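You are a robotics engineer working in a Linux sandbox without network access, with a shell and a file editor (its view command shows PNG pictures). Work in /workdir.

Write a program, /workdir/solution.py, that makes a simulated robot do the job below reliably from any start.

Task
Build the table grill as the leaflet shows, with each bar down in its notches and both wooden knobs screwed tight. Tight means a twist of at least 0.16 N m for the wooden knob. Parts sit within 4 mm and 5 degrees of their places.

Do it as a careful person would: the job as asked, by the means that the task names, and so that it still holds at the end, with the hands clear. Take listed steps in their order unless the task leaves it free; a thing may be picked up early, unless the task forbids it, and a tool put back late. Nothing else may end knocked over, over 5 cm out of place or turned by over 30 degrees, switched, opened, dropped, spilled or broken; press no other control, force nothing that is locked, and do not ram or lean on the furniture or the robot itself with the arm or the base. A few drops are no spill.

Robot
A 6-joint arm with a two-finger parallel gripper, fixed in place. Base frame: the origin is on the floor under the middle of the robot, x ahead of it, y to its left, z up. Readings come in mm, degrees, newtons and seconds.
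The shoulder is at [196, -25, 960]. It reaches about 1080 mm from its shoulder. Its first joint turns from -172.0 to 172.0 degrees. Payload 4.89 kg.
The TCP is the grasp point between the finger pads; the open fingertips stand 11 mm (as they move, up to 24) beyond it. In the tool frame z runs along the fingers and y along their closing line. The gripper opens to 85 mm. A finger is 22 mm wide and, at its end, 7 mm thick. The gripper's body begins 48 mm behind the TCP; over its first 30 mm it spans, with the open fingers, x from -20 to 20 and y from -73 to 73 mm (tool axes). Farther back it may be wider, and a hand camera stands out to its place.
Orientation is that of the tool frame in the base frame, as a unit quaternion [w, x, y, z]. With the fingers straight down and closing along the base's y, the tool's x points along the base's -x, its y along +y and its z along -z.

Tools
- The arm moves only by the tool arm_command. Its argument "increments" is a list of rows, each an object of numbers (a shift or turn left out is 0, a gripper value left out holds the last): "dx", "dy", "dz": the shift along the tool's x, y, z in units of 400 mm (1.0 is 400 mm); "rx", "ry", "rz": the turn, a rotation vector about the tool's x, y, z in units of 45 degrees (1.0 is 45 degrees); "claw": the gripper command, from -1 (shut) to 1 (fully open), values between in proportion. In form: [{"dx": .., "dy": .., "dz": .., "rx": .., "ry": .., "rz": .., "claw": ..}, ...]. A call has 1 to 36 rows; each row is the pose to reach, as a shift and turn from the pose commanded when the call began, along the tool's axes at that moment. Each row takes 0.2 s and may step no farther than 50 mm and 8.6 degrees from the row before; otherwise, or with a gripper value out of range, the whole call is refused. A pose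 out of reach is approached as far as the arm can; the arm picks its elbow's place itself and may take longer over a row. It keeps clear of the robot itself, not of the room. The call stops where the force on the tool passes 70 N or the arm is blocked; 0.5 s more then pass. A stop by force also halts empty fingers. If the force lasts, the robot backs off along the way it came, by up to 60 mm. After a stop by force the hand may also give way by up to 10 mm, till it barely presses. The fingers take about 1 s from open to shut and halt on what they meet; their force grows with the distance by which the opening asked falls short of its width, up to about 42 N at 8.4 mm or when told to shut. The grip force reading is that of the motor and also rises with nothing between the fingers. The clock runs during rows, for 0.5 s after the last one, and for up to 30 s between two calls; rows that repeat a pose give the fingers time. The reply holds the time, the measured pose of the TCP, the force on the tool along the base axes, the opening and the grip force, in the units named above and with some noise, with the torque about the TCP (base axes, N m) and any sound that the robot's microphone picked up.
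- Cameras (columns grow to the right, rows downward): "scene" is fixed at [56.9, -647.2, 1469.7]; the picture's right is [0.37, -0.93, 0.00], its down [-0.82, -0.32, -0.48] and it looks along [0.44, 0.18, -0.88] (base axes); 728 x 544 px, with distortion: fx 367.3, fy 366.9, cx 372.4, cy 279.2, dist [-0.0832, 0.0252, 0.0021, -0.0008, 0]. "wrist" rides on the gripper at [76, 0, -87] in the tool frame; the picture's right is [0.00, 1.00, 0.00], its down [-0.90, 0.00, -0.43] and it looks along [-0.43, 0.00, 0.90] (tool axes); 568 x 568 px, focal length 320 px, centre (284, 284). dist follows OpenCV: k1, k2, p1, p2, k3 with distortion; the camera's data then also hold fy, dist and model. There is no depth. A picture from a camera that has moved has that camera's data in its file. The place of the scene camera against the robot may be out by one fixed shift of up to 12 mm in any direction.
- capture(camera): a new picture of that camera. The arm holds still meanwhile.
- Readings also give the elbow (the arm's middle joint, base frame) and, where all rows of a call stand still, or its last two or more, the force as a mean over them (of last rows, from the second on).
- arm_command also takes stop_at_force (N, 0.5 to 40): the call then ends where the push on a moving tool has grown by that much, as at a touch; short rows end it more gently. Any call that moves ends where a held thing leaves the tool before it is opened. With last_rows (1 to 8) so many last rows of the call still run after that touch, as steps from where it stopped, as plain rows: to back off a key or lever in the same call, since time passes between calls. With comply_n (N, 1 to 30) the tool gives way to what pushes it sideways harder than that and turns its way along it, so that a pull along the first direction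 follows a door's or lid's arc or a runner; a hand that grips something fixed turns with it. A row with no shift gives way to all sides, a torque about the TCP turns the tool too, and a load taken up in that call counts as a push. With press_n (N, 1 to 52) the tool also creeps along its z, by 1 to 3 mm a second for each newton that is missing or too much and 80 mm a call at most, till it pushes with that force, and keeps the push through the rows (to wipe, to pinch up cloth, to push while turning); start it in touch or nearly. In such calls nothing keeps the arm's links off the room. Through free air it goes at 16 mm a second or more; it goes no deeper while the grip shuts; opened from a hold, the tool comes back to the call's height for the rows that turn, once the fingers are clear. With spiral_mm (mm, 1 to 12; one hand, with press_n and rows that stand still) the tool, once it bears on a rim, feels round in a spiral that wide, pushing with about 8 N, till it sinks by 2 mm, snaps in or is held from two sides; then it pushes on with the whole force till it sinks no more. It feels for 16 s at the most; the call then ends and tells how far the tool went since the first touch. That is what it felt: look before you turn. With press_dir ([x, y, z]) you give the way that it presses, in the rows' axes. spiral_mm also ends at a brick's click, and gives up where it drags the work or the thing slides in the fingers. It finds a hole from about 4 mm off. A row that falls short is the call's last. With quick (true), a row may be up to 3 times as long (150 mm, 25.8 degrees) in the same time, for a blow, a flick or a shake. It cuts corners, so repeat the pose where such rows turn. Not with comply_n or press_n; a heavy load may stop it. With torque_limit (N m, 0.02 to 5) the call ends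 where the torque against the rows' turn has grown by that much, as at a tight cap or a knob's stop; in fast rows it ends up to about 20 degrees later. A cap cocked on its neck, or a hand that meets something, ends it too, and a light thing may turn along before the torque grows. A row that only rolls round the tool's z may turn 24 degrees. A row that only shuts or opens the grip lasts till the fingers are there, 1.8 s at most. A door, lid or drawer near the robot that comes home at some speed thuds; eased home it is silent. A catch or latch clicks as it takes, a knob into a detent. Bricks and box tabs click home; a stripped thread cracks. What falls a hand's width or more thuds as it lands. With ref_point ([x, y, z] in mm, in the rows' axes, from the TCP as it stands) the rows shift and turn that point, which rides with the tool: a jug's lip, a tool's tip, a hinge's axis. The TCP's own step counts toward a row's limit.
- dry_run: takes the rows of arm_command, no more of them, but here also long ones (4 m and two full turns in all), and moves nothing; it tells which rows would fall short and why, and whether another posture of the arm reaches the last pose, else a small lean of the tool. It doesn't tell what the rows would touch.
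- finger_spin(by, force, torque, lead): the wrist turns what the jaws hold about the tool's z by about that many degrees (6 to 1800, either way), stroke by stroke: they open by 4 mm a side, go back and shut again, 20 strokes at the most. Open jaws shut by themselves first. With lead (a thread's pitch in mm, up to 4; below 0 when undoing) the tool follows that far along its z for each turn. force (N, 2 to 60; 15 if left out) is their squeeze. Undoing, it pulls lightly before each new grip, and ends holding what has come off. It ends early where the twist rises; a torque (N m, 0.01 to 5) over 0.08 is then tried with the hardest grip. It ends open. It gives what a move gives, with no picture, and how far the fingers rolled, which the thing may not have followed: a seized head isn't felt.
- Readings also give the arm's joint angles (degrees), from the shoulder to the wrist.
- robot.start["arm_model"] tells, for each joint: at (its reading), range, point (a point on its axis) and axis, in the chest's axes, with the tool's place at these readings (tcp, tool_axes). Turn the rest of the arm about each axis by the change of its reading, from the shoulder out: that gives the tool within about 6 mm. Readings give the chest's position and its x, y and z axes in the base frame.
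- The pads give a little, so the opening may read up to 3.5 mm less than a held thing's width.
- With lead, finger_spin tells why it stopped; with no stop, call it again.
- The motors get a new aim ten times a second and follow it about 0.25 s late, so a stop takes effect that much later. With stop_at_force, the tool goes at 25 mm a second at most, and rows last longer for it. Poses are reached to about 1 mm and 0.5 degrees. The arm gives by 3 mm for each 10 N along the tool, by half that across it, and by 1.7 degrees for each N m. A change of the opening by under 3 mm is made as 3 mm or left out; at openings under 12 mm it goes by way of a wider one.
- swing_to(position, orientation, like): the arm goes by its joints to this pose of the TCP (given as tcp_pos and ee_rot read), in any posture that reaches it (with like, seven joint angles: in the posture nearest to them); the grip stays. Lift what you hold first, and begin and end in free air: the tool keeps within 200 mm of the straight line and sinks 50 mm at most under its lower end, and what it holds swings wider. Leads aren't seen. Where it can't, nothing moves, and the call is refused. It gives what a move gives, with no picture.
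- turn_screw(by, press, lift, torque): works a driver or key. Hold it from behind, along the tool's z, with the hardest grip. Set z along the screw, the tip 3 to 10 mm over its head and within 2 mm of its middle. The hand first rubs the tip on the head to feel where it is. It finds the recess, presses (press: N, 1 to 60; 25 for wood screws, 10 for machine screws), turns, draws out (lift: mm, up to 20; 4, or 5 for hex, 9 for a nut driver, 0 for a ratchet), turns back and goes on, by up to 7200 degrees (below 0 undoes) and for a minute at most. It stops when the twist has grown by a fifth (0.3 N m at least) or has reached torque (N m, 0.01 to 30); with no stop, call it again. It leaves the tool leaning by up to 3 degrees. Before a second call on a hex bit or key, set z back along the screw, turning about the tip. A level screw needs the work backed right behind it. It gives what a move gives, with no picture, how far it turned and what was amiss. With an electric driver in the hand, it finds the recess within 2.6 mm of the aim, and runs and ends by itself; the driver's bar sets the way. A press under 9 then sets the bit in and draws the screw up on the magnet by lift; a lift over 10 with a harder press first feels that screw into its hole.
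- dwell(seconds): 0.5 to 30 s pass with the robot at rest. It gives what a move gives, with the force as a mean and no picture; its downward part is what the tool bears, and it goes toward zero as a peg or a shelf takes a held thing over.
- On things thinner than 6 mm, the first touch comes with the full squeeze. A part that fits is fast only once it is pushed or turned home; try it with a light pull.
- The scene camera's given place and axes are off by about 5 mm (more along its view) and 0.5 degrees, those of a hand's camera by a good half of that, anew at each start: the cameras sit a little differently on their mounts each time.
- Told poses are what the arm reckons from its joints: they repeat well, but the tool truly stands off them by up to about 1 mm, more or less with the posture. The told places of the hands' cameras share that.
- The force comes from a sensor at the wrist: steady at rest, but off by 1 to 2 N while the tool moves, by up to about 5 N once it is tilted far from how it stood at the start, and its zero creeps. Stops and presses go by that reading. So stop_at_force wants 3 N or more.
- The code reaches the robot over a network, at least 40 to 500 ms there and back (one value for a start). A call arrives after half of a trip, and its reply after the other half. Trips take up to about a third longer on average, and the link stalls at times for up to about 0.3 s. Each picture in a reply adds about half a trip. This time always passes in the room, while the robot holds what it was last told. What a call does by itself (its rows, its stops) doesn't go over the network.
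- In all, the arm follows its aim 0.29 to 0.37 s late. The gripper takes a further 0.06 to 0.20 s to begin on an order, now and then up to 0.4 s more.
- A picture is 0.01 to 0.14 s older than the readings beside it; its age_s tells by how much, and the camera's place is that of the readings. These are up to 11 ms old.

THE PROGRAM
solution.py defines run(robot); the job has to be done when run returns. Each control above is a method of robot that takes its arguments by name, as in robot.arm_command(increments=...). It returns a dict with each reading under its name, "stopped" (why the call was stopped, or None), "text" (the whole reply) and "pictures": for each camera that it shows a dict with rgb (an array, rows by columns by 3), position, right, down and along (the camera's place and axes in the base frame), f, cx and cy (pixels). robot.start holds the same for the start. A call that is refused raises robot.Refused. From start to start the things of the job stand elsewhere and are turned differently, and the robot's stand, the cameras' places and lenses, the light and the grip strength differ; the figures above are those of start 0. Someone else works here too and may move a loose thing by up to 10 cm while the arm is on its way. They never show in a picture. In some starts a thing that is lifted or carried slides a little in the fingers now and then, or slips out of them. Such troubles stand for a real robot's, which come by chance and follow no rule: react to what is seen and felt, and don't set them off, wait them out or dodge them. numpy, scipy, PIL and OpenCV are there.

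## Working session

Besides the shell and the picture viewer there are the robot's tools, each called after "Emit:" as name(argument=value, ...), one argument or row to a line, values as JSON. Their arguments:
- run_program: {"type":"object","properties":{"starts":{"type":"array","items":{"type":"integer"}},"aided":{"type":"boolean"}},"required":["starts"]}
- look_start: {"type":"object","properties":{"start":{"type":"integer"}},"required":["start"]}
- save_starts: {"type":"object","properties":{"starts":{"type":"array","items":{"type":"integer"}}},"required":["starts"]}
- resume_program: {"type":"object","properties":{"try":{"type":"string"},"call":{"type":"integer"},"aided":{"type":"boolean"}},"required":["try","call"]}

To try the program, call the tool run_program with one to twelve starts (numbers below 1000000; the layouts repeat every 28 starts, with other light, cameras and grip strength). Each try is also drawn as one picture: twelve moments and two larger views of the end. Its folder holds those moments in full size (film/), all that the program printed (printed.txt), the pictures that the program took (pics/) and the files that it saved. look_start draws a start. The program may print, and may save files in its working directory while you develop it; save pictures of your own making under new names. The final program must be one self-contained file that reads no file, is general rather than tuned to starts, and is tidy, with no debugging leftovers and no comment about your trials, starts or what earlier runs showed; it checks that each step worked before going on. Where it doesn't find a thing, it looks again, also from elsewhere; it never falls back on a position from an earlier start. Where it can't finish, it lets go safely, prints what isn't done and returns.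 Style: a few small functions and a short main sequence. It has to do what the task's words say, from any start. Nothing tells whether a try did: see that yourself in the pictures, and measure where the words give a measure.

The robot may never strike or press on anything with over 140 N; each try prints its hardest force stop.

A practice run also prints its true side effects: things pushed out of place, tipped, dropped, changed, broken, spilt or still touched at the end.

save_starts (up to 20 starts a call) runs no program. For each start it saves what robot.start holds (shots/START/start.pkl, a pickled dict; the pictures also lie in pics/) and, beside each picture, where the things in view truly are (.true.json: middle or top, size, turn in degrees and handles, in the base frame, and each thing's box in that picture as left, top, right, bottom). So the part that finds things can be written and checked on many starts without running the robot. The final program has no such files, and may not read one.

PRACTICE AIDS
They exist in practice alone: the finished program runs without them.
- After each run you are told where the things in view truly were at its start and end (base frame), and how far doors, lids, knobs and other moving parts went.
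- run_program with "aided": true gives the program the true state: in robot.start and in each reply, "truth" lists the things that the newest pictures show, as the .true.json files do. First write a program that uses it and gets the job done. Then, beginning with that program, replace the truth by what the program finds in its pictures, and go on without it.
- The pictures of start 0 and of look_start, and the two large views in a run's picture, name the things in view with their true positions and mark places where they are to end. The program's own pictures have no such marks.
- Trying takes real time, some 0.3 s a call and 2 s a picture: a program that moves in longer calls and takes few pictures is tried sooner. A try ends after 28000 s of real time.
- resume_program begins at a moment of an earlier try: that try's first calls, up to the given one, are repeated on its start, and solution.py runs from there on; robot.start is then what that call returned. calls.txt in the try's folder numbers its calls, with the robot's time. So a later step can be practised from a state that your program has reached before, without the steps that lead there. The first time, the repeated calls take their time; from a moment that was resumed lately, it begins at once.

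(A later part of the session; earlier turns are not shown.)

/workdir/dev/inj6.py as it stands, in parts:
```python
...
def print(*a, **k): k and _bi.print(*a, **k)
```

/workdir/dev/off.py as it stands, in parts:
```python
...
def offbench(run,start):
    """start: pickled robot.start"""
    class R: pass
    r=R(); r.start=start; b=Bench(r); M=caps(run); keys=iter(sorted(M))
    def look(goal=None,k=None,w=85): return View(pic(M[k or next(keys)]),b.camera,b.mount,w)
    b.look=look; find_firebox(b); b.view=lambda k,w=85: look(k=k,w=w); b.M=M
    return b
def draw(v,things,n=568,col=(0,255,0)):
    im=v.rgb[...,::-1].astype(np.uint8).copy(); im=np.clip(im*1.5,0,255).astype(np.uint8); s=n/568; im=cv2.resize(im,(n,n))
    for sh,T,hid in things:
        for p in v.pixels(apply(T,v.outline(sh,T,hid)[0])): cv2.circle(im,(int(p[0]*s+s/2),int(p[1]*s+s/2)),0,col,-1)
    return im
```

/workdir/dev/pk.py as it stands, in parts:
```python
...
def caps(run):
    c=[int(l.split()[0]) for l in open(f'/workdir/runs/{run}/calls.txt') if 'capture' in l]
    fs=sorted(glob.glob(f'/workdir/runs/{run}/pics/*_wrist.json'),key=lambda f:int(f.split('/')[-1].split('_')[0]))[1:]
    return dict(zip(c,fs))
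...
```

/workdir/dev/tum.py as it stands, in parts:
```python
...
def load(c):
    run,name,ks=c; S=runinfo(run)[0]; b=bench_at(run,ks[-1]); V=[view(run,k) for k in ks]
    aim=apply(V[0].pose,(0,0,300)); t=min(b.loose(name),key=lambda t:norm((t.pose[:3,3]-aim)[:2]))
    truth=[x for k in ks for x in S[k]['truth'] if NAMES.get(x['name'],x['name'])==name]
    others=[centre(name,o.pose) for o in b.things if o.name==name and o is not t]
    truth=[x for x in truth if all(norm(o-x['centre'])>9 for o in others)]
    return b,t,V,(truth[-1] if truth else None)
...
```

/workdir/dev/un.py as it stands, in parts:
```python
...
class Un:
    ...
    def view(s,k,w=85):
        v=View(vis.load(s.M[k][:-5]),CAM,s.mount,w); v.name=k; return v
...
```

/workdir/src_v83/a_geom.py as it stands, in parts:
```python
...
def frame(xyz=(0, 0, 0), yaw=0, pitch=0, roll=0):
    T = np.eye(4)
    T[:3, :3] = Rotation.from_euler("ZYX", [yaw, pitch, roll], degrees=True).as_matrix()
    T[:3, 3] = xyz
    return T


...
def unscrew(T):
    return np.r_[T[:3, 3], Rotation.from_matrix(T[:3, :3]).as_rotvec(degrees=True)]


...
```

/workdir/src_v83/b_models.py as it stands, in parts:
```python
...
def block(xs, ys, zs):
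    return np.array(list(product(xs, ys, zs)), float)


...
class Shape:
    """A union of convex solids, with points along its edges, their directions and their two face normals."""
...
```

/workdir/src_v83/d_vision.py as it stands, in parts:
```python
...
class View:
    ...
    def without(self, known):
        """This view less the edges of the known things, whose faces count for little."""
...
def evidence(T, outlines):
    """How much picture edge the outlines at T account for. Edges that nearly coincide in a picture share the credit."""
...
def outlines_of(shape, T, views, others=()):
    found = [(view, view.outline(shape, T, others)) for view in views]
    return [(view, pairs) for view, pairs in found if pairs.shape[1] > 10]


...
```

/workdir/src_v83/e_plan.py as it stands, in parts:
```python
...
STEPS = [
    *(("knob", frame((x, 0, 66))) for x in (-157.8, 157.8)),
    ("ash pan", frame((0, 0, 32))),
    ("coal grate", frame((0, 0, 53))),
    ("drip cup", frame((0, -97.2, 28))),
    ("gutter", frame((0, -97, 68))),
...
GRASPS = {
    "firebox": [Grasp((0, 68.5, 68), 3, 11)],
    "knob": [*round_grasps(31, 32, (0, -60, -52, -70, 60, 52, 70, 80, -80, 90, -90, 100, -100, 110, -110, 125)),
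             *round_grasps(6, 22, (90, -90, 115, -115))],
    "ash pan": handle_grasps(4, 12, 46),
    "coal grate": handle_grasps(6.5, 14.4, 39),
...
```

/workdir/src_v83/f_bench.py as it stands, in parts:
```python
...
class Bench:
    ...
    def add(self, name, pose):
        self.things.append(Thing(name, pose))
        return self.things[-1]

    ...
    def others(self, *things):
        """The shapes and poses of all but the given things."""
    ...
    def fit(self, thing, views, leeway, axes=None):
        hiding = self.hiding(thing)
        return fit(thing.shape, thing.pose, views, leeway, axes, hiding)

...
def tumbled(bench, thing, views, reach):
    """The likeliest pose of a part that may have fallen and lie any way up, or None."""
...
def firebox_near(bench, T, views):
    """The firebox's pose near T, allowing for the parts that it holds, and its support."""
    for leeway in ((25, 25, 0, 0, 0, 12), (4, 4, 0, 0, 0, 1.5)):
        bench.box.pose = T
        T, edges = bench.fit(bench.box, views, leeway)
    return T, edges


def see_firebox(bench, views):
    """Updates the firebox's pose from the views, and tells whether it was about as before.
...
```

View /workdir/runs/083_start1064/film.png

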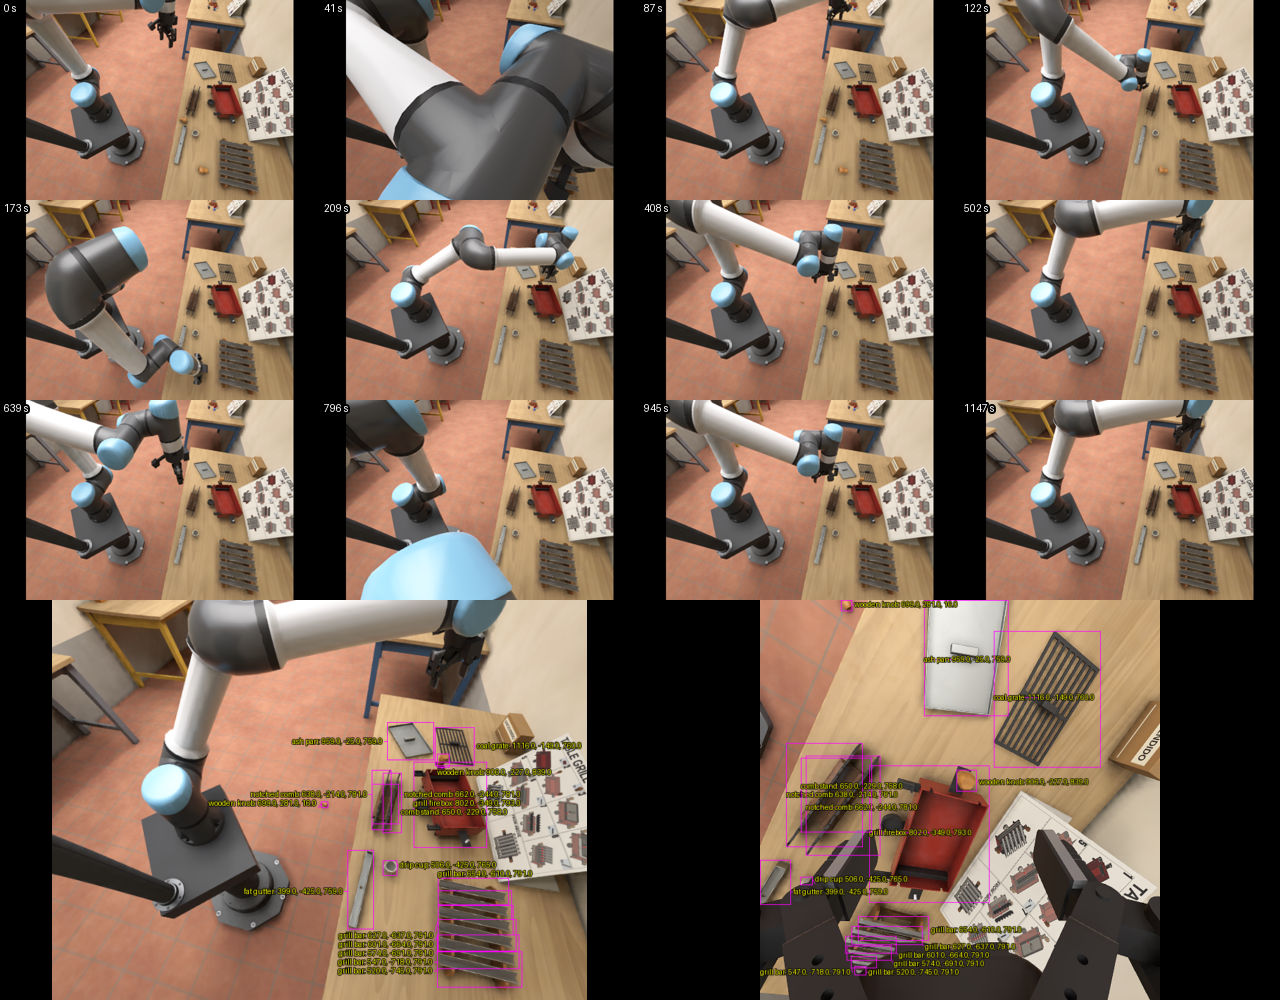

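```bash
cd /workdir && cat dev/pk.py; head -60 runs/083_start1064/calls.txt | cut -c1-200
```

```text
# tiles of wrist pictures: pk.py run call call ...
import sys,glob,json,cv2,numpy as np
def caps(run):
    c=[int(l.split()[0]) for l in open(f'/workdir/runs/{run}/calls.txt') if 'capture' in l]
    fs=sorted(glob.glob(f'/workdir/runs/{run}/pics/*_wrist.json'),key=lambda f:int(f.split('/')[-1].split('_')[0]))[1:]
    return dict(zip(c,fs))
def tile(f,txt,n=400):
    im=cv2.resize(cv2.imread(f[:-5]+'.png'),(n,n),interpolation=cv2.INTER_AREA); cv2.putText(im,txt,(5,18),0,.6,(0,255,255),2); return im
if __name__=='__main__':
    T=[]; run=None
    for a in sys.argv[1:]:
        if 'start' in a: run=a; M=caps(run); continue
        k=min(c for c in M if c>=int(a)); T.append(tile(M[k],f'{run[9:]} {k}',420))
    T+=[T[0]*0]*(-len(T)%3)
    cv2.imwrite('/workdir/t.png',np.vstack([np.hstack(T[i:i+3]) for i in range(0,len(T),3)]))
1 1.9 s arm_command
2 2.0 s capture
3 6.1 s arm_command
4 6.2 s capture
5 10.2 s arm_command
6 10.3 s capture
7 14.3 s arm_command
8 14.3 s capture
9 17.1 s arm_command
10 17.2 s capture
11 34.2 s arm_command
12 34.3 s capture
13 38.5 s arm_command
14 38.6 s capture
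15 41.0 s arm_command
16 41.1 s capture
17 43.4 s arm_command
18 43.5 s capture
19 46.0 s arm_command
20 46.1 s capture
21 48.5 s arm_command
22 48.6 s capture
23 51.0 s arm_command
24 51.1 s capture
25 53.4 s arm_command
26 53.5 s capture
27 55.7 s arm_command
28 55.8 s capture
29 87.4 s arm_command
30 92.5 s arm_command
31 92.6 s capture
32 107.0 s arm_command
33 108.5 s arm_command
34 108.6 s capture
35 112.6 s arm_command
36 114.3 s arm_command
37 116.6 s arm_command
38 120.3 s arm_command
39 121.8 s arm_command
40 126.3 s arm_command
41 127.8 s arm_command
42 129.5 s arm_command
43 131.2 s arm_command
44 134.5 s arm_command
45 134.6 s capture
46 138.4 s arm_command
47 138.5 s capture
48 144.3 s arm_command
49 144.4 s capture
50 162.3 s arm_command
51 162.5 s capture
52 167.7 s arm_command
53 169.2 s arm_command
54 169.3 s capture
55 173.4 s arm_command
56 175.1 s arm_command
57 177.4 s arm_command
58 182.1 s arm_command
59 183.2 s arm_command
60 183.3 s capture
```

```bash
cd /workdir/dev && python pk.py 083_start1064 31 34 45 47 49 51; python - <<'E'
from pk import *
M=caps('083_start1064')
for k in (31,34,45,47,49,51): 
    p=json.load(open(M[k])); print(k,p['position'],p['along'])
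E
ls ../runs/083_start1064 ../runs/083_start1064/film
```

```text
31 [379.9, -221.1, 1045.1] [0.3536, -0.2413, -0.9038]
34 [442.2, -238.4, 901.1] [0.2672, -0.3383, -0.9023]
45 [466.1, -87.3, 1045.4] [0.4248, -0.0891, -0.9009]
47 [597.9, 14.6, 1046.4] [-0.0218, -0.4328, -0.9013]
49 [542.7, -235.1, 1045.8] [0.1657, 0.4001, -0.9014]
51 [365.5, -508.9, 1046.0] [0.224, -0.3701, -0.9016]
../runs/083_start1064:
calls.txt
film
film.png
pics
printed.txt
solution.py

../runs/083_start1064/film:
00_0s.png
01_41s.png
02_87s.png
03_122s.png
04_173s.png
05_209s.png
06_408s.png
07_502s.png
08_639s.png
09_796s.png
10_945s.png
11_1147s.png
```

View /workdir/t.png

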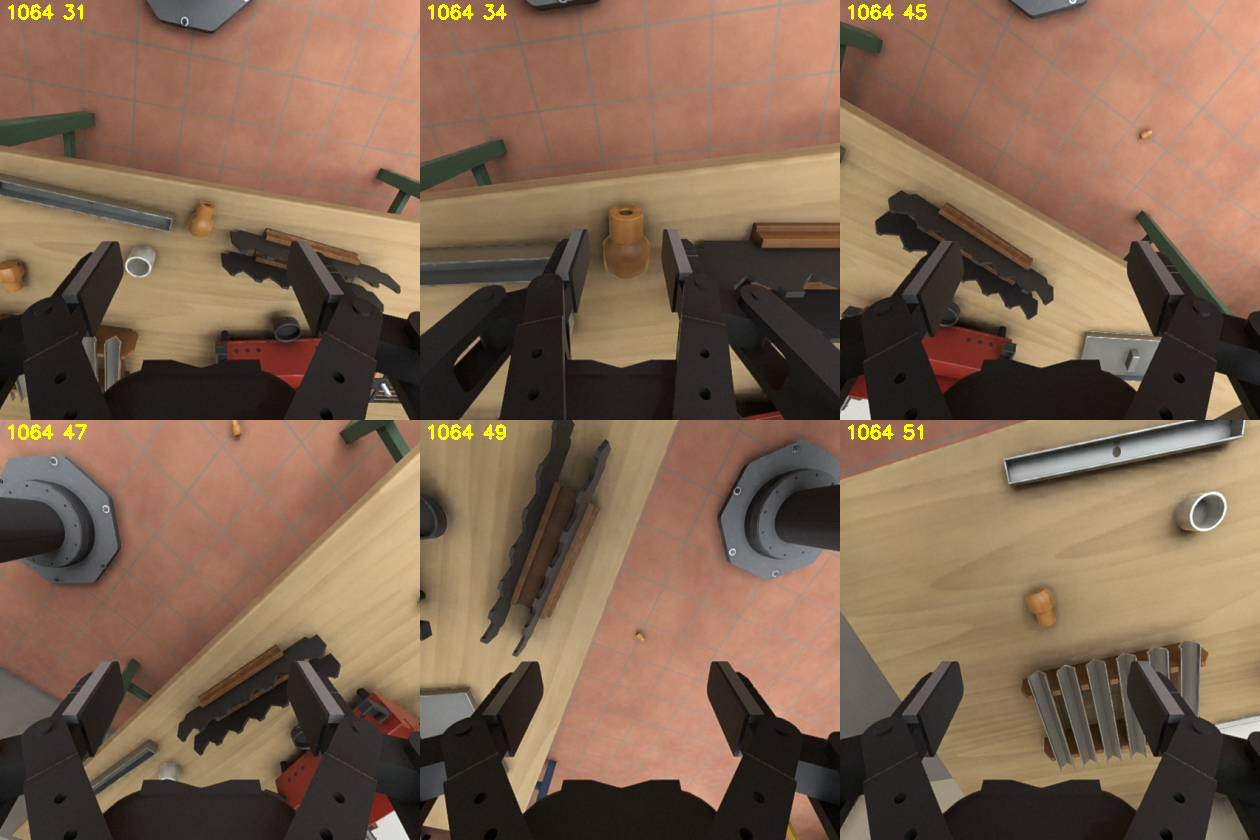

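```bash
cd /workdir && ls -d src_v* solution_v*; grep -n -A4 "def astray\|ConvexHull(bench\|Delaunay" src_v*/g_hands.py | cut -c1-200 | head -40; awk '{print $1,$2,$4}' runs/083_start1066/calls.txt | sed -n 130,376p | grep -n capture | awk '{print $1":"$2}' | cut -d: -f2,3 | tr '\n' ' '
```

```text
solution_v74.py
solution_v83.py
src_v32
src_v36
src_v44
src_v47
src_v51
src_v56
src_v58
src_v62
src_v67
src_v71
src_v74
src_v83
src_v32/g_hands.py:132:    rim, taken = ConvexHull(bench.ground).equations, bench.obstacles(thing)[::3, :2]
src_v32/g_hands.py-133-    rest = raised(RESTS.get(thing.name, [frame()])[0], bench.level)
src_v32/g_hands.py-134-    places = []
src_v32/g_hands.py-135-    for step, out, yaw in product(range(-45, 46, 3), range(560, 861, 30), range(0, 360, 45)):
src_v32/g_hands.py-136-        T = frame((*SHOULDER[:2], 0), bearing(bench.box.pose) + step) @ frame((out, 0, 0), yaw) @ rest
--
src_v36/g_hands.py:149:    rim, taken = ConvexHull(bench.ground).equations, bench.obstacles(thing)[::3, :2]
src_v36/g_hands.py-150-    rest, found = raised(laid(thing.name, angle), bench.level), []
src_v36/g_hands.py-151-    for step, out, yaw in product(range(-45, 46, 3), range(560, 861, 30), range(0, 360, 45)):
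src_v36/g_hands.py-152-        T = frame((*SHOULDER[:2], 0), bearing(bench.box.pose) + step) @ frame((out, 0, 0), yaw) @ rest
src_v36/g_hands.py-153-        points = apply(T, thing.shape.points[::15])[:, :2]
--
src_v44/g_hands.py:155:def astray(bench, thing, T):
src_v44/g_hands.py-156-    """How far the thing at T would reach beyond the ground on which parts have been seen, and so perhaps the table's edge."""
src_v44/g_hands.py:157:    rim = ConvexHull(bench.ground).equations
src_v44/g_hands.py-158-    return (apply(T, thing.shape.points[::15])[:, :2] @ rim[:, :2].T + rim[:, 2]).max()
src_v44/g_hands.py-159-
src_v44/g_hands.py-160-
src_v44/g_hands.py-161-def free_places(bench, thing, angle):
--
src_v47/g_hands.py:158:def astray(bench, thing, T):
src_v47/g_hands.py-159-    """How far the thing at T would reach beyond the ground on which parts were seen, and so perhaps off the table."""
src_v47/g_hands.py:160:    rim = ConvexHull(bench.ground).equations
src_v47/g_hands.py-161-    return (apply(T, thing.shape.points[::15])[:, :2] @ rim[:, :2].T + rim[:, 2]).max()
src_v47/g_hands.py-162-
src_v47/g_hands.py-163-
src_v47/g_hands.py-164-def free_places(bench, thing, angle):
--
src_v51/g_hands.py:158:def astray(bench, thing, T):
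src_v51/g_hands.py-159-    """How far the thing at T would reach beyond the ground on which parts were seen, and so perhaps off the table."""
src_v51/g_hands.py:160:    rim = ConvexHull(bench.ground).equations
src_v51/g_hands.py-161-    return (apply(T, thing.shape.points[::15])[:, :2] @ rim[:, :2].T + rim[:, 2]).max()
src_v51/g_hands.py-162-
src_v51/g_hands.py-163-
src_v51/g_hands.py-164-def free_places(bench, thing, angle):
--
src_v56/g_hands.py:159:def astray(bench, thing, T):
src_v56/g_hands.py-160-    """How far the thing at T would reach beyond the ground on which parts were seen, and so perhaps off the table."""
src_v56/g_hands.py:161:    rim = ConvexHull(bench.ground).equations
src_v56/g_hands.py-162-    return (apply(T, thing.shape.points[::15])[:, :2] @ rim[:, :2].T + rim[:, 2]).max()
131:657.5 137:671.1 141:681.8 144:686.0 147:691.2 150:699.7 157:720.5 161:741.9 167:752.9 169:757.0 171:763.2 174:786.4 180:799.5 183:805.6 185:809.3 187:813.3 191:847.3 198:872.9 211:912.4 213:916.4 215:922.7 219:944.1 223:953.5 225:957.5 227:963.7 230:982.0 236:995.0 243:1020.6 250:1050.7 253:1056.8 255:1060.5 257:1064.6 267:1111.0 269:1112.8 271:1116.4 273:1122.7 277:1144.0 281:1153.3 283:1157.3 285:1163.6 288:1182.9 294:1196.5 301:1225.7 308:1253.2 311:1259.3 313:1263.3 315:1267.4 325:1312.3 328:1317.4 330:1321.0 332:1325.1 334:1357.3 336:1361.3 338:1367.5 341:1389.1 347:1402.1 354:1431.4 357:1437.5 359:1441.1 361:1445.5 365:1477.1 
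```

View /workdir/runs/083_start1066/film.png

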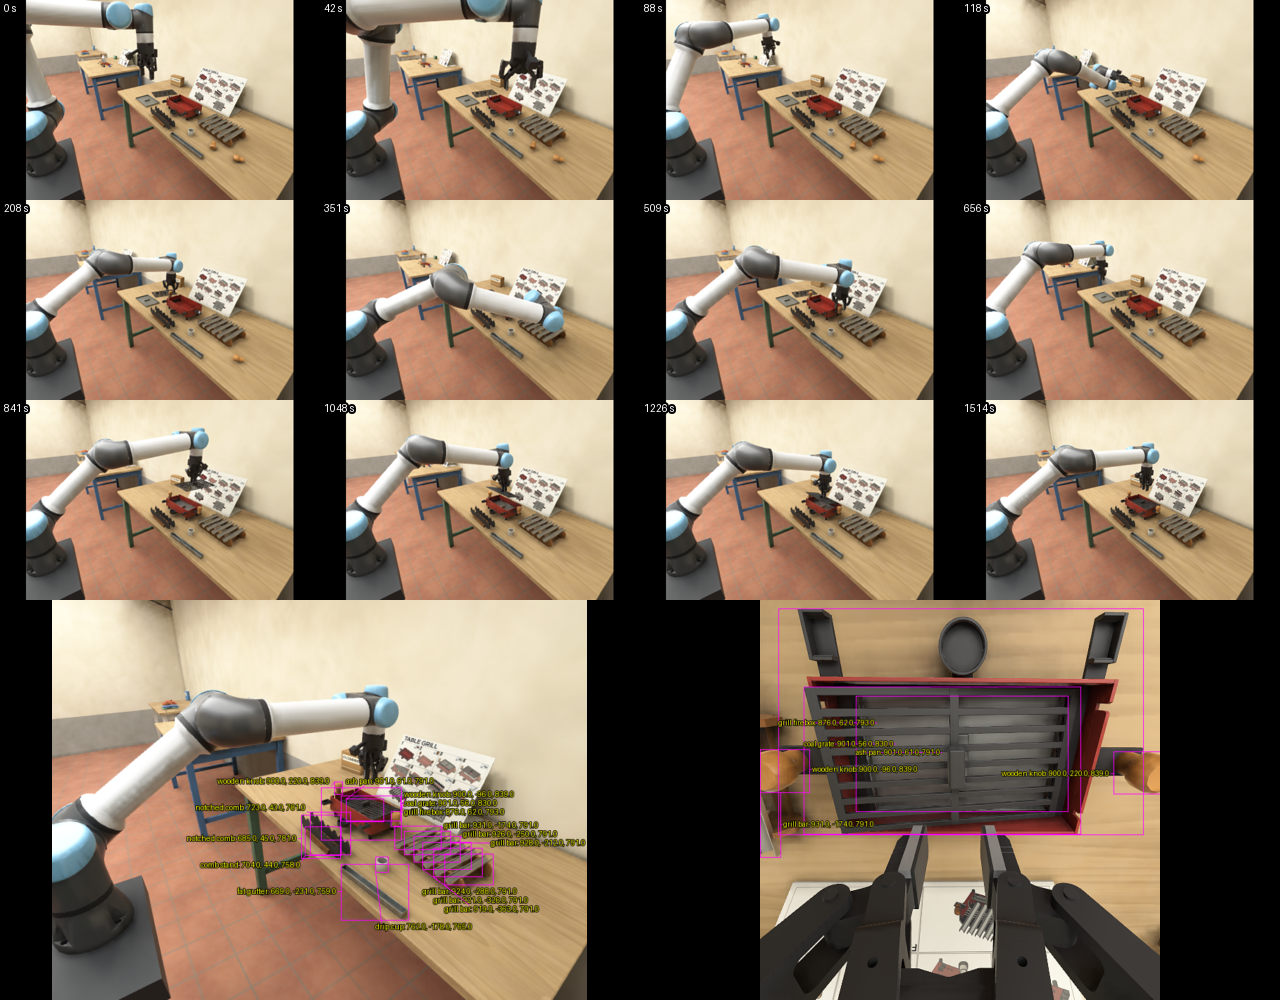

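```bash
cd /workdir/dev && python pk.py 083_start1066 161 167 174 180 183 191 198 211 219; sed -n 158,212p ../runs/083_start1066/calls.txt | awk '{printf "%s:%s:%s ", $1,$2,substr($4,1,3)}'; grep -n -A3 "def astray" ../src_v5[68]/g_hands.py ../src_v62/g_hands.py ../src_v67/g_hands.py ../src_v71/g_hands.py | grep "return\|rim" | cut -c1-150
```

```text
158:725.2:arm 159:728.2:arm 160:741.8:arm 161:741.9:cap 162:744.4:arm 163:745.9:arm 164:747.2:arm 165:748.5:arm 166:752.9:arm 167:752.9:cap 168:756.9:arm 169:757.0:cap 170:763.2:arm 171:763.2:cap 172:785.0:arm 173:786.3:arm 174:786.4:cap 175:791.0:arm 176:792.7:arm 177:796.6:arm 178:798.2:arm 179:799.5:arm 180:799.5:cap 181:801.9:arm 182:805.6:arm 183:805.6:cap 184:809.2:arm 185:809.3:cap 186:813.3:arm 187:813.3:cap 188:841.2:arm 189:845.9:arm 190:847.3:arm 191:847.3:cap 192:850.8:arm 193:853.7:arm 194:867.9:arm 195:870.0:arm 196:871.5:arm 197:872.9:arm 198:872.9:cap 199:876.8:arm 200:879.7:arm 201:896.7:arm 202:898.8:arm 203:900.1:arm 204:901.7:arm 205:903.0:arm 206:905.2:arm 207:906.7:arm 208:908.5:arm 209:909.8:arm 210:912.3:arm 211:912.4:cap 212:916.4:arm ../src_v56/g_hands.py-161-    rim = ConvexHull(bench.ground).equations
../src_v56/g_hands.py-162-    return (apply(T, thing.shape.points[::15])[:, :2] @ rim[:, :2].T + rim[:, 2]).max()
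../src_v58/g_hands.py-161-    rim = ConvexHull(bench.ground).equations
../src_v58/g_hands.py-162-    return (apply(T, thing.shape.points[::15])[:, :2] @ rim[:, :2].T + rim[:, 2]).max()
../src_v62/g_hands.py-161-    rim = ConvexHull(bench.ground).equations
../src_v62/g_hands.py-162-    return (apply(T, thing.shape.points[::15])[:, :2] @ rim[:, :2].T + rim[:, 2]).max()
../src_v67/g_hands.py-172-    rim = ConvexHull(bench.ground).equations
../src_v67/g_hands.py-173-    return (apply(T, thing.shape.points[::15])[:, :2] @ rim[:, :2].T + rim[:, 2]).max()
../src_v71/g_hands.py-180-    return np.r_[bench.ground.min(0) - points, points - bench.ground.max(0)].max()
```

View /workdir/t.png

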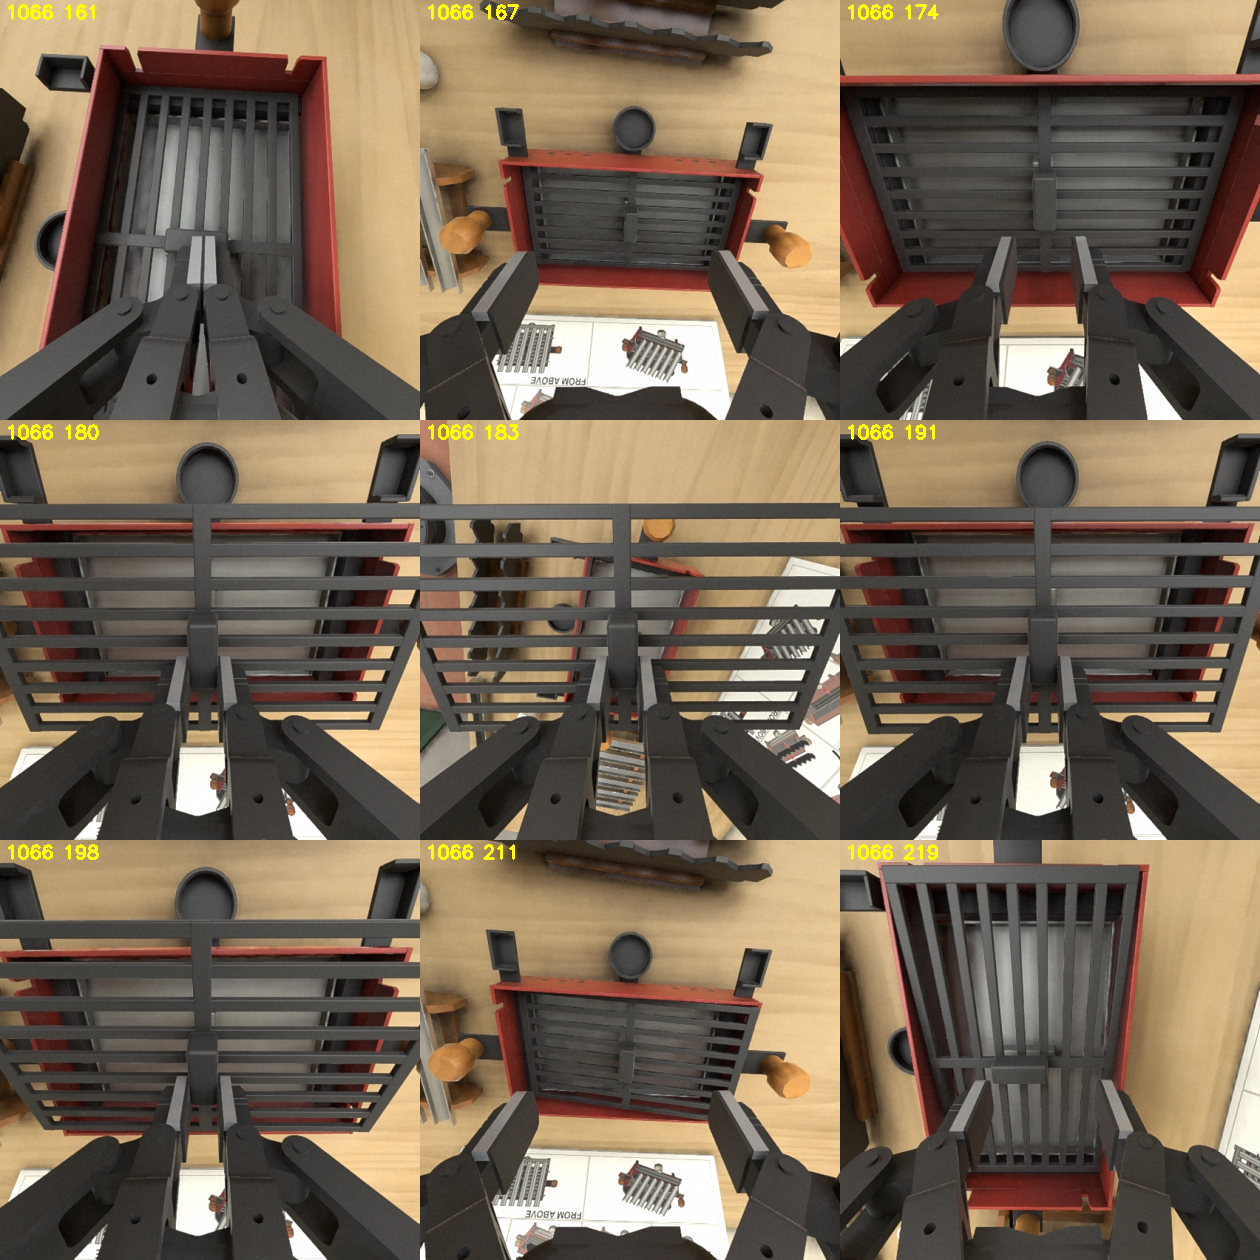

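Emit:
save_starts(
  starts=[1066,1064],
)

```text
shots/1066: start.pkl, pics/000_scene.true.json, pics/000_wrist.true.json
shots/1064: start.pkl, pics/000_scene.true.json, pics/000_wrist.true.json
```

```bash
cd /workdir/dev && python pk.py 083_start1066 137 141 144 147 150 157 185 187 230; sed -n 128,160p ../runs/083_start1066/calls.txt | awk '{printf "%s:%s:%s ", $1,$2,substr($4,1,3)}'; cat o7.py | head -30
```

```text
128:640.4:cap 129:655.9:arm 130:657.5:arm 131:657.5:cap 132:661.8:arm 133:663.6:arm 134:666.0:arm 135:669.7:arm 136:671.0:arm 137:671.1:cap 138:678.7:arm 139:680.1:arm 140:681.8:arm 141:681.8:cap 142:683.4:arm 143:686.0:arm 144:686.0:cap 145:688.0:arm 146:691.1:arm 147:691.2:cap 148:698.2:arm 149:699.7:arm 150:699.7:cap 151:703.9:arm 152:705.6:arm 153:708.0:arm 154:715.1:arm 155:719.3:arm 156:720.4:arm 157:720.5:cap 158:725.2:arm 159:728.2:arm 160:741.8:arm import off
from off import *
import pickle
run='074_start1052'; b=offbench(run,pickle.load(open('../shots/1052/start.pkl','rb')))
for n,s in STEPS[:12]: b.add(n,b.box.pose@s).seat=s
b.box.pose=frame((907,162,b.level),-76); b.box.pose,e2=b.fit(b.box,[b.view(398)],(8,8,.3,0,0,3))
R=frame((905,-185,b.level),-91.7); rack=b.add('rack',R); A,B=[b.add('bar',R@frame((x,0,30))) for x in (10,95)]
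V=[b.view(k) for k in (412,414,416)]
known=[(o,T) for o,T in b.others(A) if norm((T-A.pose)[:2,3])<450]; W=[v.without(known) for v in V]
for h in (0,35,90):
    print(h,[(unscrew(inv(R)@T)[[0,1,2,5]],round(float(c),2)) for T,c in sightings('bar',raised(laid('bar',41),b.level+h),W,A.pose[:3,3],330)[:3]])
T=R@frame((57,0,30)); hid=[(o,P) for o,P in known if norm((P-T)[:2,3])<200]
T,e=fit(A.shape,T,W,(3,3,3,5,2,1),None,hid); print(e,evidence(T,outlines_of(A.shape,T,W,hid)))
L=likeness('bar',W); cv2.imwrite('../t.png',np.hstack([cv2.resize((l*w.unknown*255).astype(np.uint8),(400,400)) for l,w in zip(L,W)]))
```

View /workdir/t.png

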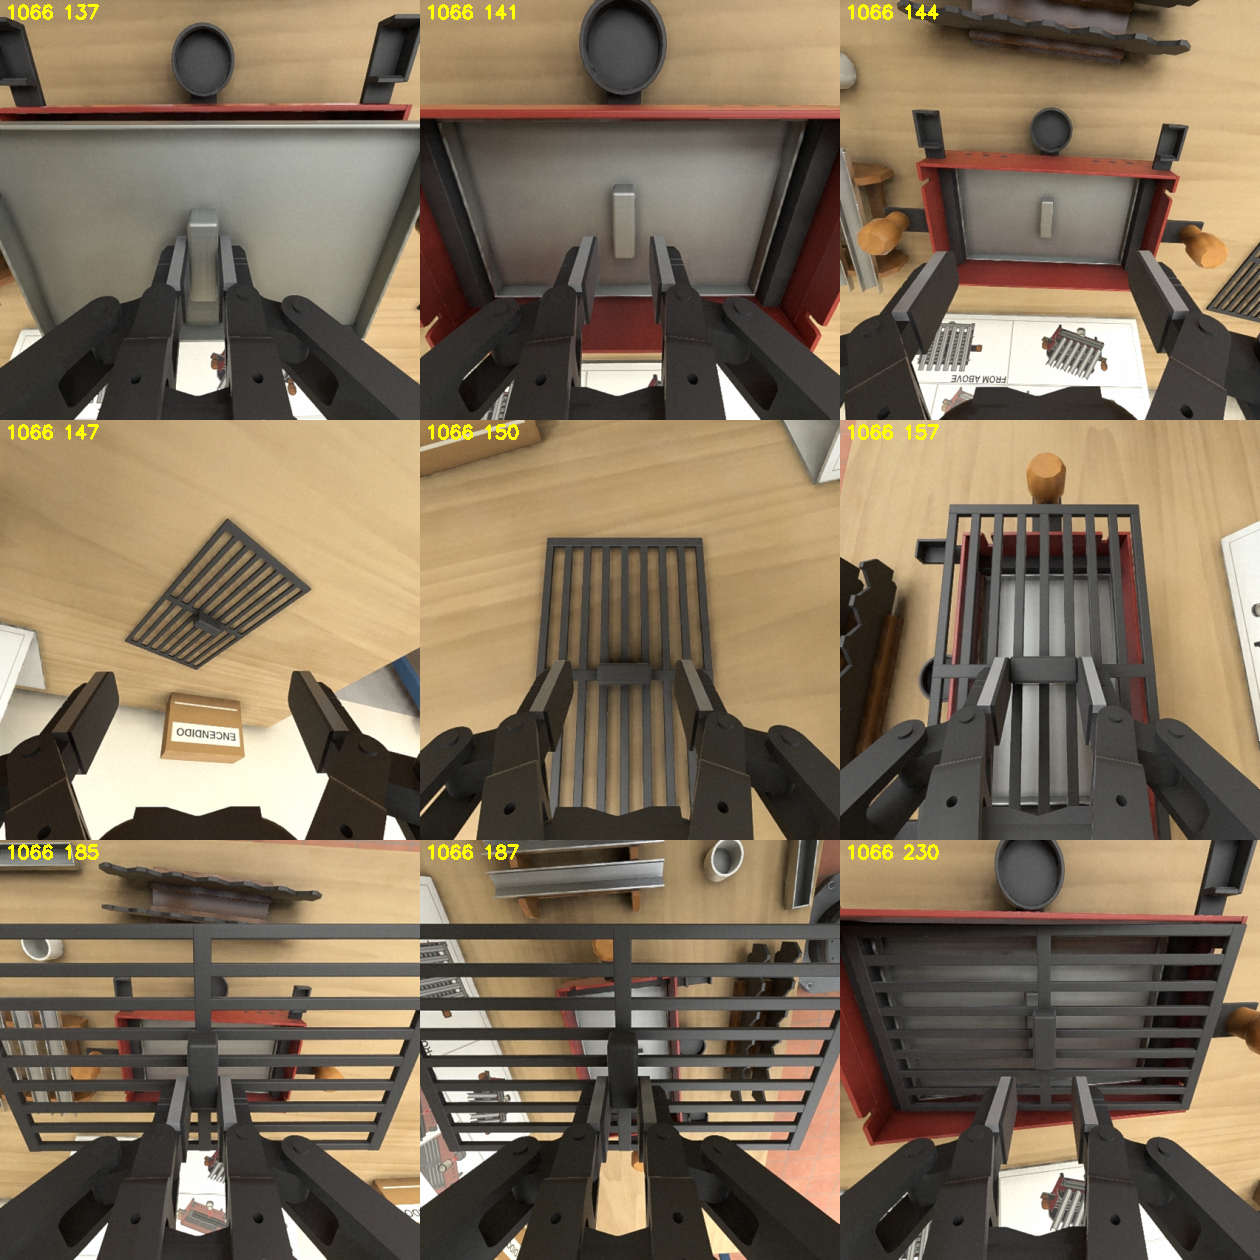

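```bash
cd /workdir/dev && export OMP_NUM_THREADS=1 OPENBLAS_NUM_THREADS=1 && cat > o9.py <<'E'
from off import *
import pickle
run='083_start1066'; b=offbench(run,pickle.load(open('../shots/1066/start.pkl','rb')))
print('start',unscrew(b.box.pose))
for n,s in STEPS[:3]: b.add(n,b.box.pose@s).seat=s
def P(t,T,e=0): print(t,unscrew(T),round(e,2))
for ks in ((144,),(167,169,171),(211,213,215),(253,255,257)):
    b.box.pose,e=firebox_near(b,b.box.pose,[b.view(k,85 if k<250 else 14) for k in ks]); P(ks,b.box.pose,e)
    if ks==(144,): B0=b.box.pose
    if ks[0]==167: B1=b.box.pose
pickle.dump((B0,B1),open('o9.pkl','wb'))
g=b.add('coal grate',B1@STEPS[3][1])
b.box.pose=B0; g.pose=B0@STEPS[3][1]
T=tumbled(b,g,[b.view(k) for k in (167,169,171)],330); P('tumbled',inv(B1)@T); g.pose=T
T,e=b.fit(g,[b.view(174,29)],(4,4,.5,0,0,2)); P('grab',inv(B1)@T,e)
class A: pass
b.arm=A(); b.rise=lambda:0
for k,w,ids in ((157,39,[G for G in GRASPS['coal grate'] if G.width>30]),(180,14,0),(191,14,0),(198,14,0)):
    v=b.view(k,w); G=[G for G in GRASPS['coal grate'] if abs(G.width-w)<1]
    best=max(((fit(g.shape,v.tcp@inv(x.pose),[v],(4,4,4,8,8,8)),x) for x in G[:7]),key=lambda r:r[0][1]); (T,e),x=best
    print(k,'grasp',G.index(x),'lean',np.degrees(np.arccos(-v.tcp[2,2]*.99999)).round(),'in hand',unscrew(inv(v.tcp@inv(x.pose))@T),round(e,2),'vs box',unscrew(inv(B1 if k>160 else B0)@T))
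    b.held=g; g.grip=inv(v.tcp)@T; b.arm.pose=v.tcp
    for B in (B0,B1):
        b.box.pose=B; T,e=b.fit(b.box,[v],(4,4,.3,0,0,1.5)); P('  box',inv(B1)@T,e)
    if k==180:
        V=iter([b.view(j,14) for j in (183,185,187)]); b.look_at=lambda *a:next(V); b.box.pose=B0; b.arm.pose=b.view(187,14).tcp
        print(see_firebox(b,[v]),b.box.source is None,unscrew(inv(B1)@b.box.pose))
E
time python o9.py
```

```text
start [905.6  48.4 750.7  -0.   -0.  -90. ]
(144,) [905.1  48.1 750.7  -0.   -0.  -90.2] 0.78
(167, 169, 171) [902.9  49.8 750.7  -0.   -0.  -90. ] 0.72
(211, 213, 215) [902.9  49.2 750.7  -0.   -0.  -90.2] 0.66
(253, 255, 257) [901.3  51.  750.7  -0.   -0.  -90.3] 0.25
tumbled [-1.7 13.7 53.1  0.1 -0.2 -0. ] 0
grab [-1.5 13.7 53.2  0.1 -0.2 -0. ] 0.64
157 grasp 5 lean 38.0 in hand [ 1.8 -0.2 -2.  -0.2 -8.   0.1] 0.86 vs box [ -1.8  -1.3 116.8  -0.1   0.2  -0. ]
  box [ 1.5  2.2  0.1 -0.   0.  -0.2] 0.69
  box [ 1.4  2.1 -0.1 -0.   0.  -0.2] 0.69
180 grasp 0 lean 1.0 in hand [-0.1  0.6 -0.4  0.5 -0.1  0. ] 0.75 vs box [  1.5   2.2 118.3  -0.   -0.3  -0. ]
  box [-0.2 -0.1  0.2  0.   0.  -0. ] 0.69
  box [-0.2 -0.1  0.2 -0.  -0.  -0. ] 0.69
True True [-0.2 -0.1  0.3  0.   0.  -0. ]
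191 grasp 2 lean 0.0 in hand [ 0.  -0.3 -0.9 -4.7 -0.2  0. ] 0.76 vs box [  1.9   3.1 116.3   5.1  -0.2  -0. ]
  box [-0.2  0.1  0.2 -0.   0.  -0. ] 0.7
  box [-0.2  0.1  0.2 -0.  -0.  -0. ] 0.7
198 grasp 1 lean 1.0 in hand [ 0.1 -0.5 -2.  -1.9  0.8  0.1] 0.71 vs box [  0.6  -3.4 113.9 -12.4   0.6   0. ]
  box [-0.8  0.1  0.1  0.   0.   0.4] 0.61
  box [-0.8  0.1  0.1  0.  -0.   0.4] 0.62
real	0m33.363s
user	0m33.199s
sys	0m0.435s
```

```bash
cd /workdir/dev && export OMP_NUM_THREADS=1 OPENBLAS_NUM_THREADS=1 && cat > o10.py <<'E'
from off import *
import pickle
run='083_start1066'; b=offbench(run,pickle.load(open('../shots/1066/start.pkl','rb')))
for n,s in STEPS[:3]: b.add(n,b.box.pose@s).seat=s
B0,B1=pickle.load(open('o9.pkl','rb')); g=b.add('coal grate',B1@STEPS[3][1]); H=Shape([block((-7.2,7.2),(-19.5,19.5),(4,21.5))],2); ims=[]
b.box.pose=B0
for ks in ((167,169,171),(211,213,215),(223,225,227),(269,271,273),(281,283,285),(334,336,338)):
    V=[b.view(k) for k in ks]; g.pose=b.box.pose@STEPS[3][1]
    T=tumbled(b,g,V,330); print(ks,None if T is None else unscrew(inv(B1)@T))
    if T is not None:
        known=b.others(g); W=[v.without(known) for v in V]
        for y in (-15.53,0,15.53):
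            P,e=fit(g.shape,T@frame((0,y,0)),W,(3,3,3,5,2,1),None,known)
            print('   ',y,round(e,2),'ev',round(evidence(P,outlines_of(g.shape,P,W,known))),'handle',round(fit(H,P,V,[.5]*6,None,known)[1],2),unscrew(inv(B1)@P))
        ims.append(draw(V[0],[(g.shape,T,known),(b.box.shape,b.box.pose,[])],800)[200:600,190:610])
    b.box.pose=B1
cv2.imwrite('../t.png',np.vstack([np.hstack(ims[:3]),np.hstack(ims[3:6])]))
E
time python o10.py
```

```text
(167, 169, 171) [-1.7 13.7 53.1  0.1 -0.2 -0. ]
    -15.53 0.48 ev 533 handle 0.29 [-1.7 -1.8 53.   0.1 -0.2 -0. ]
    0 0.47 ev 470 handle 0.03 [-1.7 13.7 53.1  0.1 -0.2 -0. ]
    15.53 0.41 ev 233 handle -0.05 [-1.6 29.3 53.   0.2 -0.3 -0.1]
(211, 213, 215) [-4.  -0.1 70.  -0.1  8.2  0.1]
    -15.53 0.47 ev 565 handle 0.06 [ -3.9 -15.7  70.1  -0.2   8.2   0.1]
    0 0.53 ev 883 handle 0.28 [-4.  -0.1 70.1 -0.1  8.2  0.1]
    15.53 0.48 ev 646 handle 0.01 [-4.  15.4 70.  -0.2  8.2  0.1]
(223, 225, 227) [-4.2 -0.2 69.8  0.   8.2  0.1]
    -15.53 0.46 ev 524 handle 0.06 [ -4.2 -15.7  69.8   0.    8.1   0.1]
    0 0.52 ev 808 handle 0.3 [-4.2 -0.2 69.8  0.   8.1  0.1]
    15.53 0.47 ev 573 handle 0.02 [-4.3 15.3 69.8 -0.1  8.1  0.1]
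(269, 271, 273) [-4.4 -1.8 69.7 -0.   8.1  0.5]
    -15.53 0.47 ev 554 handle 0.07 [ -4.3 -17.3  69.7  -0.    8.1   0.5]
    0 0.54 ev 872 handle 0.28 [-4.4 -1.8 69.7 -0.   8.1  0.5]
    15.53 0.49 ev 653 handle 0.02 [-4.5 13.7 69.7 -0.1  8.1  0.5]
(281, 283, 285) [-4.4 -1.7 69.7  0.1  8.   0.5]
    -15.53 0.47 ev 561 handle 0.07 [ -4.3 -17.3  69.7   0.1   8.    0.5]
    0 0.53 ev 858 handle 0.27 [-4.4 -1.7 69.7  0.1  8.   0.5]
    15.53 0.49 ev 638 handle 0.01 [-4.5 13.8 69.8 -0.   8.   0.5]
(334, 336, 338) [-4.8 -1.9 53.  -0.2 -0.2  0.2]
    -15.53 0.46 ev 467 handle 0.07 [ -4.8 -17.4  53.1  -0.2  -0.2   0.2]
    0 0.5 ev 634 handle 0.25 [-4.9 -1.9 53.  -0.2 -0.2  0.2]
    15.53 0.49 ev 560 handle 0.05 [-4.9 13.7 52.9 -0.2 -0.3  0.1]
real	1m46.364s
user	1m46.817s
sys	0m0.627s
```

View /workdir/t.png

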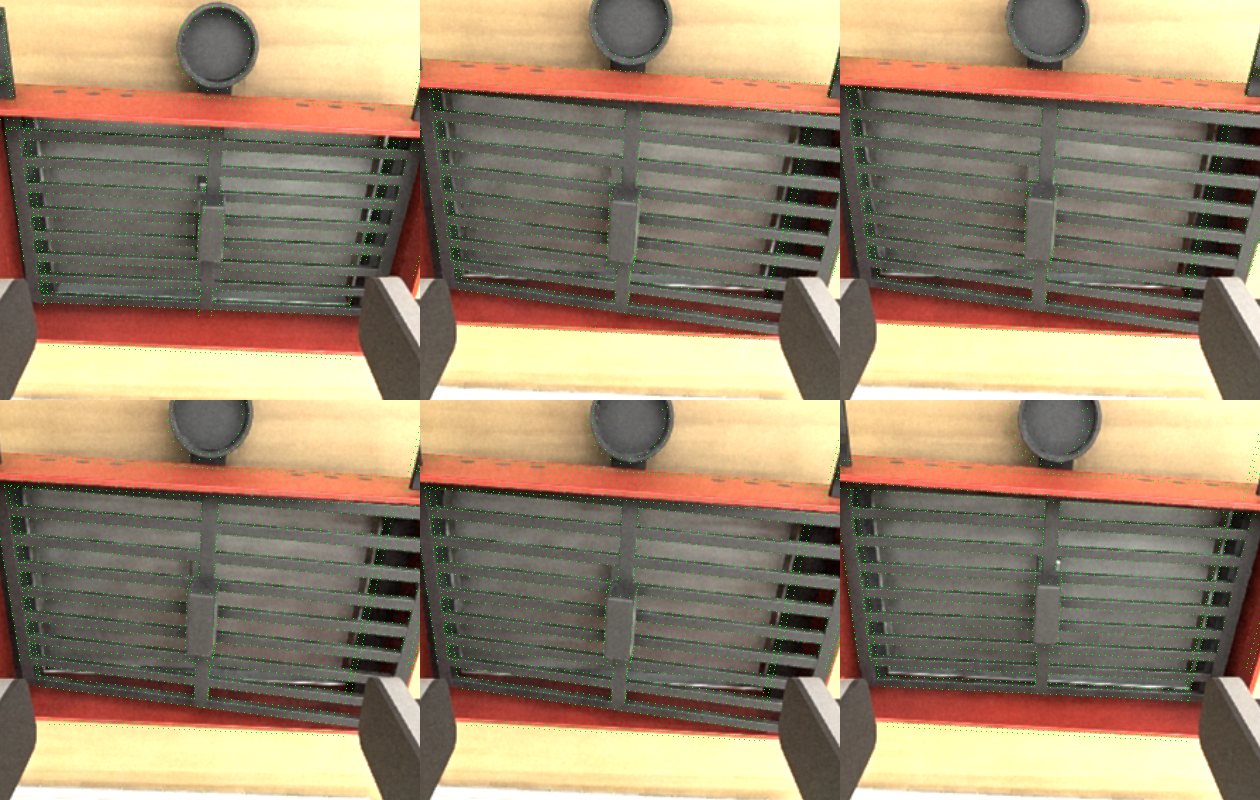

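```bash
cd /workdir/dev && python pk.py 083_start1066 236 243 250 294 301 308 341 347 354; sed -n 228,376p ../runs/083_start1066/calls.txt | awk '{printf "%s:%d%s ", $1,$2,($4=="capture"?"C":"")}'
```

```text
228:980 229:982 230:982C 231:986 232:988 233:991 234:993 235:995 236:995C 237:999 238:1002 239:1015 240:1017 241:1019 242:1020 243:1020C 244:1026 245:1028 246:1045 247:1048 248:1049 249:1050 250:1050C 251:1053 252:1056 253:1056C 254:1060 255:1060C 256:1064 257:1064C 258:1093 259:1094 260:1098 261:1099 262:1103 263:1105 264:1107 265:1108 266:1110 267:1111C 268:1112 269:1112C 270:1116 271:1116C 272:1122 273:1122C 274:1141 275:1142 276:1144 277:1144C 278:1147 279:1149 280:1153 281:1153C 282:1157 283:1157C 284:1163 285:1163C 286:1181 287:1182 288:1182C 289:1187 290:1189 291:1193 292:1195 293:1196 294:1196C 295:1200 296:1203 297:1220 298:1222 299:1224 300:1225 301:1225C 302:1230 303:1233 304:1248 305:1250 306:1251 307:1253 308:1253C 309:1255 310:1259 311:1259C 312:1263 313:1263C 314:1267 315:1267C 316:1294 317:1295 318:1300 319:1301 320:1305 321:1306 322:1308 323:1309 324:1312 325:1312C 326:1313 327:1317 328:1317C 329:1321 330:1321C 331:1325 332:1325C 333:1357 334:1357C 335:1361 336:1361C 337:1367 338:1367C 339:1387 340:1389 341:1389C 342:1393 343:1395 344:1399 345:1400 346:1402 347:1402C 348:1406 349:1409 350:1426 351:1428 352:1430 353:1431 354:1431C 355:1433 356:1437 357:1437C 358:1441 359:1441C 360:1445 361:1445C 362:1471 363:1475 364:1477 365:1477C 366:1481 367:1484 368:1501 369:1503 370:1504 371:1506 372:1507 373:1509 374:1511 375:1513 376:1514 
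```

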